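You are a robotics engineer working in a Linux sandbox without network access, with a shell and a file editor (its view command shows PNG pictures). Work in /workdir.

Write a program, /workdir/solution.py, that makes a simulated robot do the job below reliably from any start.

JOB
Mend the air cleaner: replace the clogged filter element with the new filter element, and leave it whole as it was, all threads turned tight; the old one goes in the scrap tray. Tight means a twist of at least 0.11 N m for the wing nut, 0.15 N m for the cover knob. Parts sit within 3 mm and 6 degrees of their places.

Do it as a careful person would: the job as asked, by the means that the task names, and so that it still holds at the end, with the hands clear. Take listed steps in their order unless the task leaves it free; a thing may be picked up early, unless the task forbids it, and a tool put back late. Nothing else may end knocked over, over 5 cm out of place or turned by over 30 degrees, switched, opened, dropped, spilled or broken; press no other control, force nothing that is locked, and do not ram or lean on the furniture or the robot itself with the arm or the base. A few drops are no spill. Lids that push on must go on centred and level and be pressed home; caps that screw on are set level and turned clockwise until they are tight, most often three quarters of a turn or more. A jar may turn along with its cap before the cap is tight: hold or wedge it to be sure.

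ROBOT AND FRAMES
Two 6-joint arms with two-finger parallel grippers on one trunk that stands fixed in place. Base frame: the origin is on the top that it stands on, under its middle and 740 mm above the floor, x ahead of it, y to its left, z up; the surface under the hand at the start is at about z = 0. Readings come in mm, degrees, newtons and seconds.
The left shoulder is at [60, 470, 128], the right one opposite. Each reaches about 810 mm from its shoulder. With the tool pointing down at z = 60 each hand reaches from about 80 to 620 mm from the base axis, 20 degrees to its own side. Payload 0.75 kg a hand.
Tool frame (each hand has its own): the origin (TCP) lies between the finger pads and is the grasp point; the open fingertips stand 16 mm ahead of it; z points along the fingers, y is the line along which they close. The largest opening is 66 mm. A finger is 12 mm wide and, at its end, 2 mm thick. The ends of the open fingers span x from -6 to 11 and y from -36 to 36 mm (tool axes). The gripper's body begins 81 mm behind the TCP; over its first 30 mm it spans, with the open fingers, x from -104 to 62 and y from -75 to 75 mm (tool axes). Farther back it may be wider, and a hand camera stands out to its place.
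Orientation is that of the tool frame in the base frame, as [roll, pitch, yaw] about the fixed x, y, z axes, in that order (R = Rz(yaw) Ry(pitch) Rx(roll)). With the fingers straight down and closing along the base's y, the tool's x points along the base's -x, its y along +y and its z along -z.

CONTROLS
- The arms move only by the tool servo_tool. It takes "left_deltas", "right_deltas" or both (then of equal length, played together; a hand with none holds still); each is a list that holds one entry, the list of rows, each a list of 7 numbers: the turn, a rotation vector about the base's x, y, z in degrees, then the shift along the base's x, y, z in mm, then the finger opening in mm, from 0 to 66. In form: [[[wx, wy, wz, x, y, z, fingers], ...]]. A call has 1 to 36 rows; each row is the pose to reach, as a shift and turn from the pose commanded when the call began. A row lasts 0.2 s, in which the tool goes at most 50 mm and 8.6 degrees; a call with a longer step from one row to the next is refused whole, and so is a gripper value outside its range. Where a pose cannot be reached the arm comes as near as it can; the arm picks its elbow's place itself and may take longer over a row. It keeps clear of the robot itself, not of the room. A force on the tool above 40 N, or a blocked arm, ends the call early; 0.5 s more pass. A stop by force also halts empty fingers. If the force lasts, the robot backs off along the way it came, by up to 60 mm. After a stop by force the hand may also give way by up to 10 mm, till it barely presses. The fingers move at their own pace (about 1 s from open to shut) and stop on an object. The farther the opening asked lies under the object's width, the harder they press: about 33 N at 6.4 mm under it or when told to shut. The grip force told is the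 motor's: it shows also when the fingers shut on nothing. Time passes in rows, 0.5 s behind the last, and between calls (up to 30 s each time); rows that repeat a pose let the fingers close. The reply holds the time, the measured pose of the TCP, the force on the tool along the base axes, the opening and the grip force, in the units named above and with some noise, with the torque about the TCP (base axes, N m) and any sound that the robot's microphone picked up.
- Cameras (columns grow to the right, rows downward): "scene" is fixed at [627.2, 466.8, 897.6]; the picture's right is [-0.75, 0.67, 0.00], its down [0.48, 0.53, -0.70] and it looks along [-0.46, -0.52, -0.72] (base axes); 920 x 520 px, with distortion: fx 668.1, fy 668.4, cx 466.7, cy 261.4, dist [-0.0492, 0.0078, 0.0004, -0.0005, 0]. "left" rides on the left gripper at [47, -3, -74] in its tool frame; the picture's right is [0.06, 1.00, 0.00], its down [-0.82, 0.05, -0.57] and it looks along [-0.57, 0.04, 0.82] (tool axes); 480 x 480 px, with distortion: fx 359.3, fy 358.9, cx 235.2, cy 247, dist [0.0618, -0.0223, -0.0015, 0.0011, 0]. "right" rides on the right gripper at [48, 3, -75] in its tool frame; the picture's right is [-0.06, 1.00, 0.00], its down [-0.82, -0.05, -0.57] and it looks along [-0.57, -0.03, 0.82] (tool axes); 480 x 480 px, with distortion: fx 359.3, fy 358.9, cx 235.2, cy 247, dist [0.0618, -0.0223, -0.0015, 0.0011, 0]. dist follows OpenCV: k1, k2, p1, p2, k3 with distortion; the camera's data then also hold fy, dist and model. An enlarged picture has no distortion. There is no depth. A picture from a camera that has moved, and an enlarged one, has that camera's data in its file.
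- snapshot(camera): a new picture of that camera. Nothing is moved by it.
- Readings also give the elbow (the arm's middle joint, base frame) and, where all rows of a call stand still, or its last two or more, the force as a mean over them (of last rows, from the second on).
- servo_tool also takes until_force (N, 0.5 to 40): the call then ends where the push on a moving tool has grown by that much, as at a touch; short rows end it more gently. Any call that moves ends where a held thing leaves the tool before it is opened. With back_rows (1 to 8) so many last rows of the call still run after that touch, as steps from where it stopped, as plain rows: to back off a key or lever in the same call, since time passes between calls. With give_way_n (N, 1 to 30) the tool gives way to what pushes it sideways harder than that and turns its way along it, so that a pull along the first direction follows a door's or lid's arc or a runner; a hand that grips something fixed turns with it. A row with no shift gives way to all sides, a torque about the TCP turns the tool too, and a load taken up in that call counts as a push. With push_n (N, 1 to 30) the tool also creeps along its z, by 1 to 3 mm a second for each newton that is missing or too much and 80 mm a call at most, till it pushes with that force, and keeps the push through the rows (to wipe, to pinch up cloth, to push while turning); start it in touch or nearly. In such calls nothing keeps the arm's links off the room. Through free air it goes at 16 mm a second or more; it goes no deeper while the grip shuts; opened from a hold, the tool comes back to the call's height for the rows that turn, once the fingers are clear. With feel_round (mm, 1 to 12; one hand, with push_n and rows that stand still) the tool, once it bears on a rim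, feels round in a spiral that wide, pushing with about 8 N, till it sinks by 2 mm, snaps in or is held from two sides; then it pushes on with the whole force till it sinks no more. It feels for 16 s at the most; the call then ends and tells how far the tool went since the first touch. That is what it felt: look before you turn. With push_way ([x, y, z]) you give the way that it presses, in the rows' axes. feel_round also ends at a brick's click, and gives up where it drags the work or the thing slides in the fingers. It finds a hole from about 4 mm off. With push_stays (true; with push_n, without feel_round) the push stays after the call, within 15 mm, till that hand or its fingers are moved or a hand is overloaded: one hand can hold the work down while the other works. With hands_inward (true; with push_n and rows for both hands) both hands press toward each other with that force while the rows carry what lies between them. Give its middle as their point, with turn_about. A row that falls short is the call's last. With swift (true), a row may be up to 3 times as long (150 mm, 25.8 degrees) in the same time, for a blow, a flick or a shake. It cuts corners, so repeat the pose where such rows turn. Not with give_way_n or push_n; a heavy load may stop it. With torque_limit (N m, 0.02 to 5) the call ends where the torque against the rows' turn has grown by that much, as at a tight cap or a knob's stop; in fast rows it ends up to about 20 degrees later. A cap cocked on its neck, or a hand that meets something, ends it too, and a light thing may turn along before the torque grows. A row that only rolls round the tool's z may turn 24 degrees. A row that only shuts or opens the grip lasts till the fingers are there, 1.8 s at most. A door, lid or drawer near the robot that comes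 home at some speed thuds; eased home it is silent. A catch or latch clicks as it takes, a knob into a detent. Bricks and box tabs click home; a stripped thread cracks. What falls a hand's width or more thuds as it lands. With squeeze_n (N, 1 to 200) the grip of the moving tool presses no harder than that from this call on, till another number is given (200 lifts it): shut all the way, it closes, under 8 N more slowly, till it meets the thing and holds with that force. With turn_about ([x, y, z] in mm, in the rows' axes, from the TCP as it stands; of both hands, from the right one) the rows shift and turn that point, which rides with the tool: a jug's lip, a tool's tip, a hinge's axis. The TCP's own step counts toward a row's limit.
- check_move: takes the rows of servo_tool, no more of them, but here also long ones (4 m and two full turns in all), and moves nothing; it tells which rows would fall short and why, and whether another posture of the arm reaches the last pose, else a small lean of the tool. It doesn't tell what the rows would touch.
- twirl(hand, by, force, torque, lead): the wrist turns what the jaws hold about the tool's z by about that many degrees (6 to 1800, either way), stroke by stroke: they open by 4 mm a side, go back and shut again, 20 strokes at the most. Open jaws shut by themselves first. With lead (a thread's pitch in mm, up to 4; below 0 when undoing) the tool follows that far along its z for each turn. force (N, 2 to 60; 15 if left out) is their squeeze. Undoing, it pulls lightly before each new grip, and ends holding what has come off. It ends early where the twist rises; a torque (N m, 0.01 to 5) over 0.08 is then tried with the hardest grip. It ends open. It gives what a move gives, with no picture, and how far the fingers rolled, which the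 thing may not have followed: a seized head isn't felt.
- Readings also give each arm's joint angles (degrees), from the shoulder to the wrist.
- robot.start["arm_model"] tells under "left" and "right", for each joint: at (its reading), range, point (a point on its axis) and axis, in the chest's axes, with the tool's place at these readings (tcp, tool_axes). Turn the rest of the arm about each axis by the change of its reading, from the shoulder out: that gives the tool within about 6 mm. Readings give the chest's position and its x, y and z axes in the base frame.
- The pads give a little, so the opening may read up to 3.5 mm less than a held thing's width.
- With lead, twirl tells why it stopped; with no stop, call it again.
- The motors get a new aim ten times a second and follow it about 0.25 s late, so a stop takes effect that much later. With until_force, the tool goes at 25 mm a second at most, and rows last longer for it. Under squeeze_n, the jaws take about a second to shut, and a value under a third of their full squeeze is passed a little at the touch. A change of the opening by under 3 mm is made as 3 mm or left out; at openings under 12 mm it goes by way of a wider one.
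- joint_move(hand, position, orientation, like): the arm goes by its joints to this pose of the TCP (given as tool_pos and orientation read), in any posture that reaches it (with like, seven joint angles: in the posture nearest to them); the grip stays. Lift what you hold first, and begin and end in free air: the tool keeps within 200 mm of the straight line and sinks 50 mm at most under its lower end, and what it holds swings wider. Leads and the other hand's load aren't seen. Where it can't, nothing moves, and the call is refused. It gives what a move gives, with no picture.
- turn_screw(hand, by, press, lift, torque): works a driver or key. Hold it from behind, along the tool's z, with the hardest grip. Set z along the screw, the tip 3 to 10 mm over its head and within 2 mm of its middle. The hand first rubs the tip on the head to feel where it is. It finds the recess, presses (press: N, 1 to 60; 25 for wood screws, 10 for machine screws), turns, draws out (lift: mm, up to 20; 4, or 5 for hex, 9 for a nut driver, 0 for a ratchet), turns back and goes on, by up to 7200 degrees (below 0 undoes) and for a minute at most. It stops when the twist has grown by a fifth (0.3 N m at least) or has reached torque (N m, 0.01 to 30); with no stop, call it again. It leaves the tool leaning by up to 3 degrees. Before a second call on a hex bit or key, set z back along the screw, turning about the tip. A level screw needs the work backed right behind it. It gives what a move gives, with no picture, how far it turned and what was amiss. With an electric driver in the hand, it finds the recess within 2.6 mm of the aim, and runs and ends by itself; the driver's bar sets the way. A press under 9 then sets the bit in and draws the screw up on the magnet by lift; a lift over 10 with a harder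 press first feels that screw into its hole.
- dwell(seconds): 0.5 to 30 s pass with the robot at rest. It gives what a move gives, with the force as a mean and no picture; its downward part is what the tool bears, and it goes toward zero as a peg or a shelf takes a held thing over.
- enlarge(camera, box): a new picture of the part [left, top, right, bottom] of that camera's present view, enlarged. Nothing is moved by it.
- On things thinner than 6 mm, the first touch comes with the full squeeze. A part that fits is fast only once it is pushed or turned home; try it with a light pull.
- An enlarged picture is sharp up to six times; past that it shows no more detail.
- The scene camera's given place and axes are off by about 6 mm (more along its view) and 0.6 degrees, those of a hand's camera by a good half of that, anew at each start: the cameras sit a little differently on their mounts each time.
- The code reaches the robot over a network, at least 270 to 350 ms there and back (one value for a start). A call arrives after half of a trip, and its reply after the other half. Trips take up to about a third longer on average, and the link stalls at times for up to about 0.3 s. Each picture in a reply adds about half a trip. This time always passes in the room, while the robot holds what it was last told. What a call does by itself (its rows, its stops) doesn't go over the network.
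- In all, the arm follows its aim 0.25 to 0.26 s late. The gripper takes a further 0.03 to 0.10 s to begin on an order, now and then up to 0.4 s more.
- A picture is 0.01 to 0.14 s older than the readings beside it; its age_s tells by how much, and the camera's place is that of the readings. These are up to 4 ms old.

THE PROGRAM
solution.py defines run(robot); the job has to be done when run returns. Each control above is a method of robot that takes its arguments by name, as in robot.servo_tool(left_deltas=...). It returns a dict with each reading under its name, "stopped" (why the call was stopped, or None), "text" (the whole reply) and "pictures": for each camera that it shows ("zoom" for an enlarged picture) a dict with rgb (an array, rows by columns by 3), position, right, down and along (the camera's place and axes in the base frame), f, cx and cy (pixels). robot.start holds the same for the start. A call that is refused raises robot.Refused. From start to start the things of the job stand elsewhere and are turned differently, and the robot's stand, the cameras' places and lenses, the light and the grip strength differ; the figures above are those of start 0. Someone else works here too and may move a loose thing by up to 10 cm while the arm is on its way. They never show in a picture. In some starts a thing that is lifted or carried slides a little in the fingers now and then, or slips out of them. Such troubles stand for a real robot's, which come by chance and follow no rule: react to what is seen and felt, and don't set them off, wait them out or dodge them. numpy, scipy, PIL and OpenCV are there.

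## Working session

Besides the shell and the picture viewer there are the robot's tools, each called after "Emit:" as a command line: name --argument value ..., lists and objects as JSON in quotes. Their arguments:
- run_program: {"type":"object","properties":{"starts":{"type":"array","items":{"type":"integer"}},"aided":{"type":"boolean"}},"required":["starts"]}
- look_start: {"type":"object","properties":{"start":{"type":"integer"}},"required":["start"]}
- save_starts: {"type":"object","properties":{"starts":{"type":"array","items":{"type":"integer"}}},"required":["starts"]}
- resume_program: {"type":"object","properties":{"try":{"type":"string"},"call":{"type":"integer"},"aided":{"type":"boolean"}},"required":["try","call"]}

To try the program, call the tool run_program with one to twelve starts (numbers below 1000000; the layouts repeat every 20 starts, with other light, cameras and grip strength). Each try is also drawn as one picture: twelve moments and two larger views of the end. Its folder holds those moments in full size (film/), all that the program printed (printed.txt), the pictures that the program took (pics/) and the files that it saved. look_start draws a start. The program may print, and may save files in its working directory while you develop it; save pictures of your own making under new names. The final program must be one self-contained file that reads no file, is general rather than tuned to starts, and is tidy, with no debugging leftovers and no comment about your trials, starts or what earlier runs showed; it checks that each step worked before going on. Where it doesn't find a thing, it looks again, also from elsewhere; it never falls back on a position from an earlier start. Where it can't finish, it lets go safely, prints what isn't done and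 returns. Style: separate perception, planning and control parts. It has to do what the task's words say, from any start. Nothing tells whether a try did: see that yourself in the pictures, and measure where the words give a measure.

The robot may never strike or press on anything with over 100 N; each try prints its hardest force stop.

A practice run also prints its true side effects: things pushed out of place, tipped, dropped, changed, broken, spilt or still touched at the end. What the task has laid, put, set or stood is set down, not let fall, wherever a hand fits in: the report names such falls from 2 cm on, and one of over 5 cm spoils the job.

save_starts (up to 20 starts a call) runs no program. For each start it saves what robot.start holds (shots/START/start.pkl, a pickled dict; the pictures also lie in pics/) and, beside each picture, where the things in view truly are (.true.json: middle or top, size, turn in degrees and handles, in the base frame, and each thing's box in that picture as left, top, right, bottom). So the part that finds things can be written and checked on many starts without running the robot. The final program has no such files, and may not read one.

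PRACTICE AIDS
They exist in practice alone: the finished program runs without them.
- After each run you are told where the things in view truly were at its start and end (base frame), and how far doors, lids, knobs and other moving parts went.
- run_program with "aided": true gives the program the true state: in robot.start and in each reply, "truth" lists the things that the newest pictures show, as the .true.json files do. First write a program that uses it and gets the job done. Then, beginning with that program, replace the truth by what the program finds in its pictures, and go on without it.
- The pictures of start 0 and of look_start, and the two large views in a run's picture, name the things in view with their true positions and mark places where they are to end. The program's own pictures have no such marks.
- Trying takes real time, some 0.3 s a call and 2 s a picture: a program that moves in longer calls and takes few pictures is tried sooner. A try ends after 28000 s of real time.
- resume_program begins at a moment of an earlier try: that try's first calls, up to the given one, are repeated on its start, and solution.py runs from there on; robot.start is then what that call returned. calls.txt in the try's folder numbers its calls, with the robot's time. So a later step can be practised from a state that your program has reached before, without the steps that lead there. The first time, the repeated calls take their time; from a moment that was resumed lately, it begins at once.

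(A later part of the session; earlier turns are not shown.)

View /tmp/s1118.png

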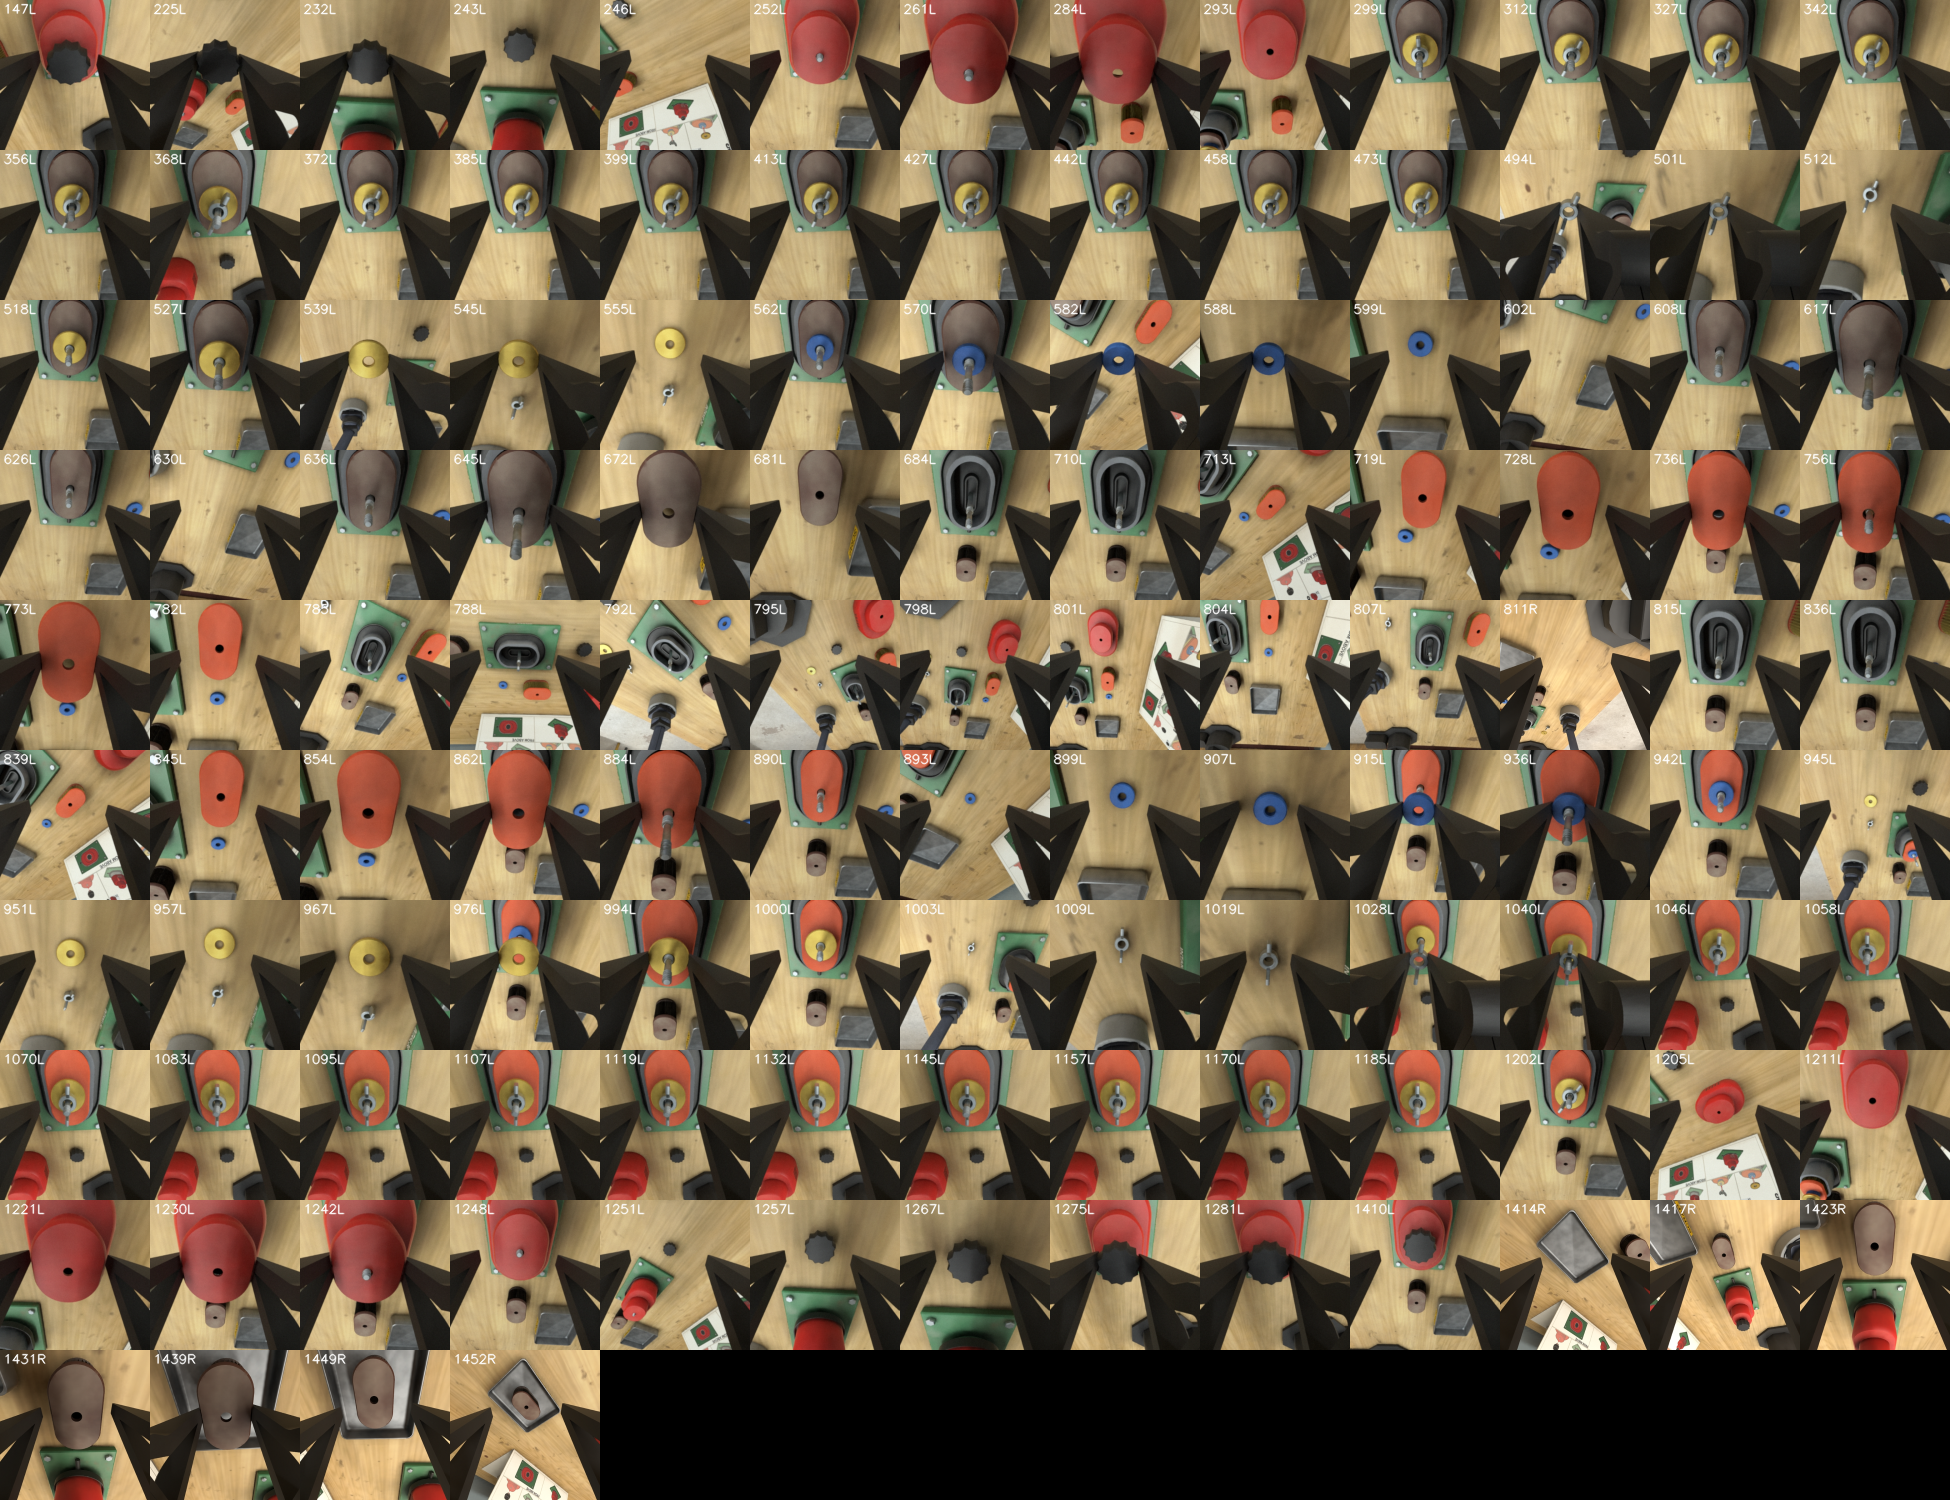

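View /tmp/s1109.png

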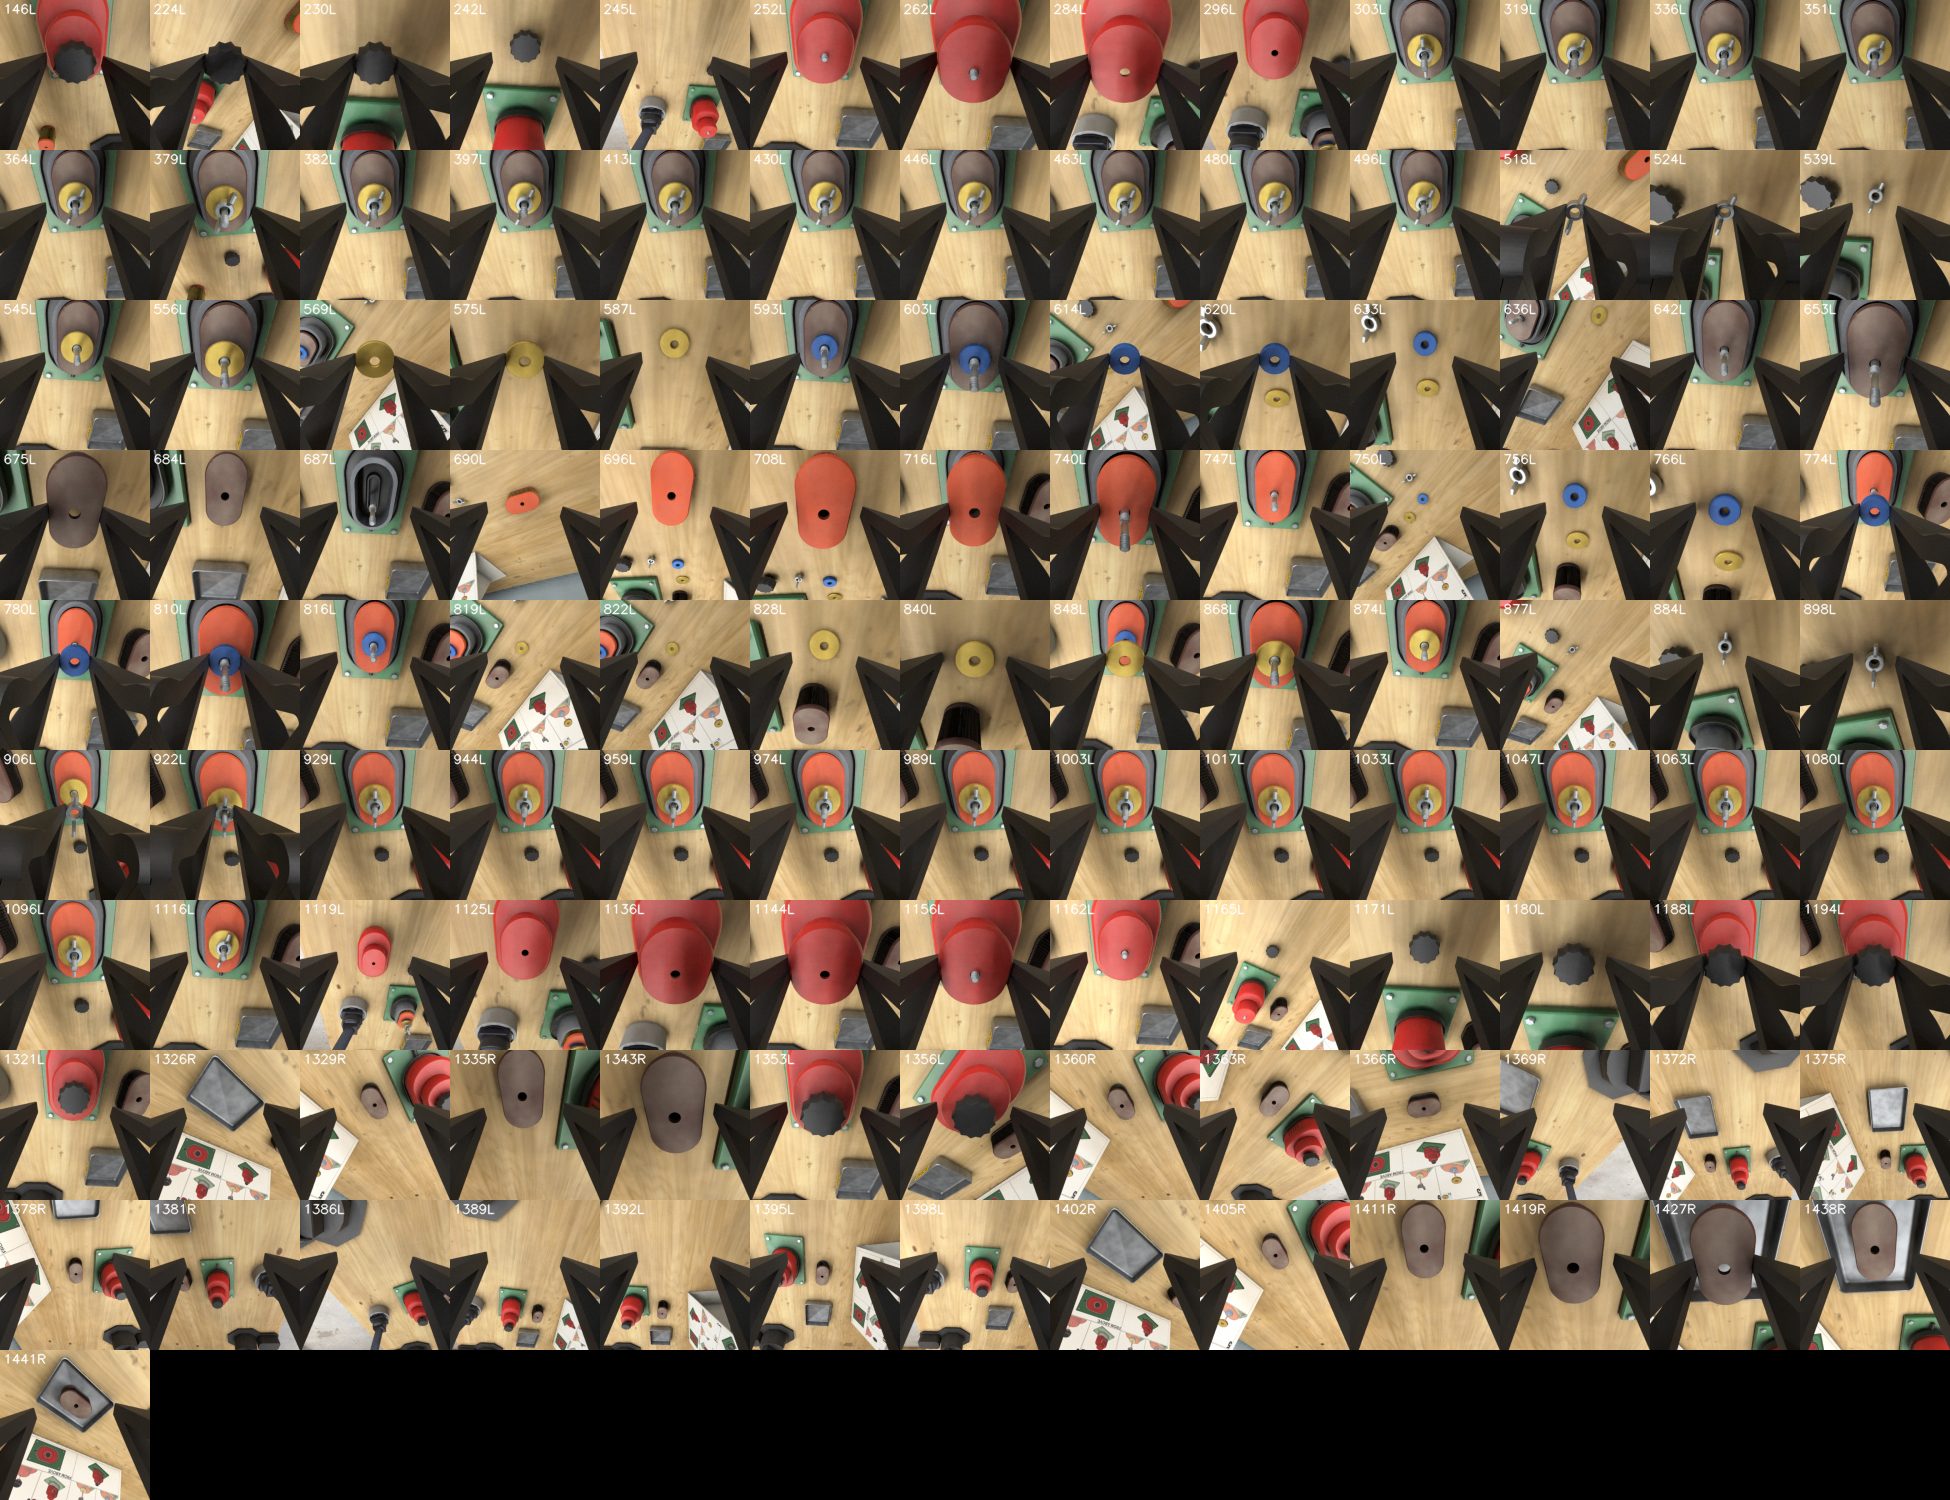

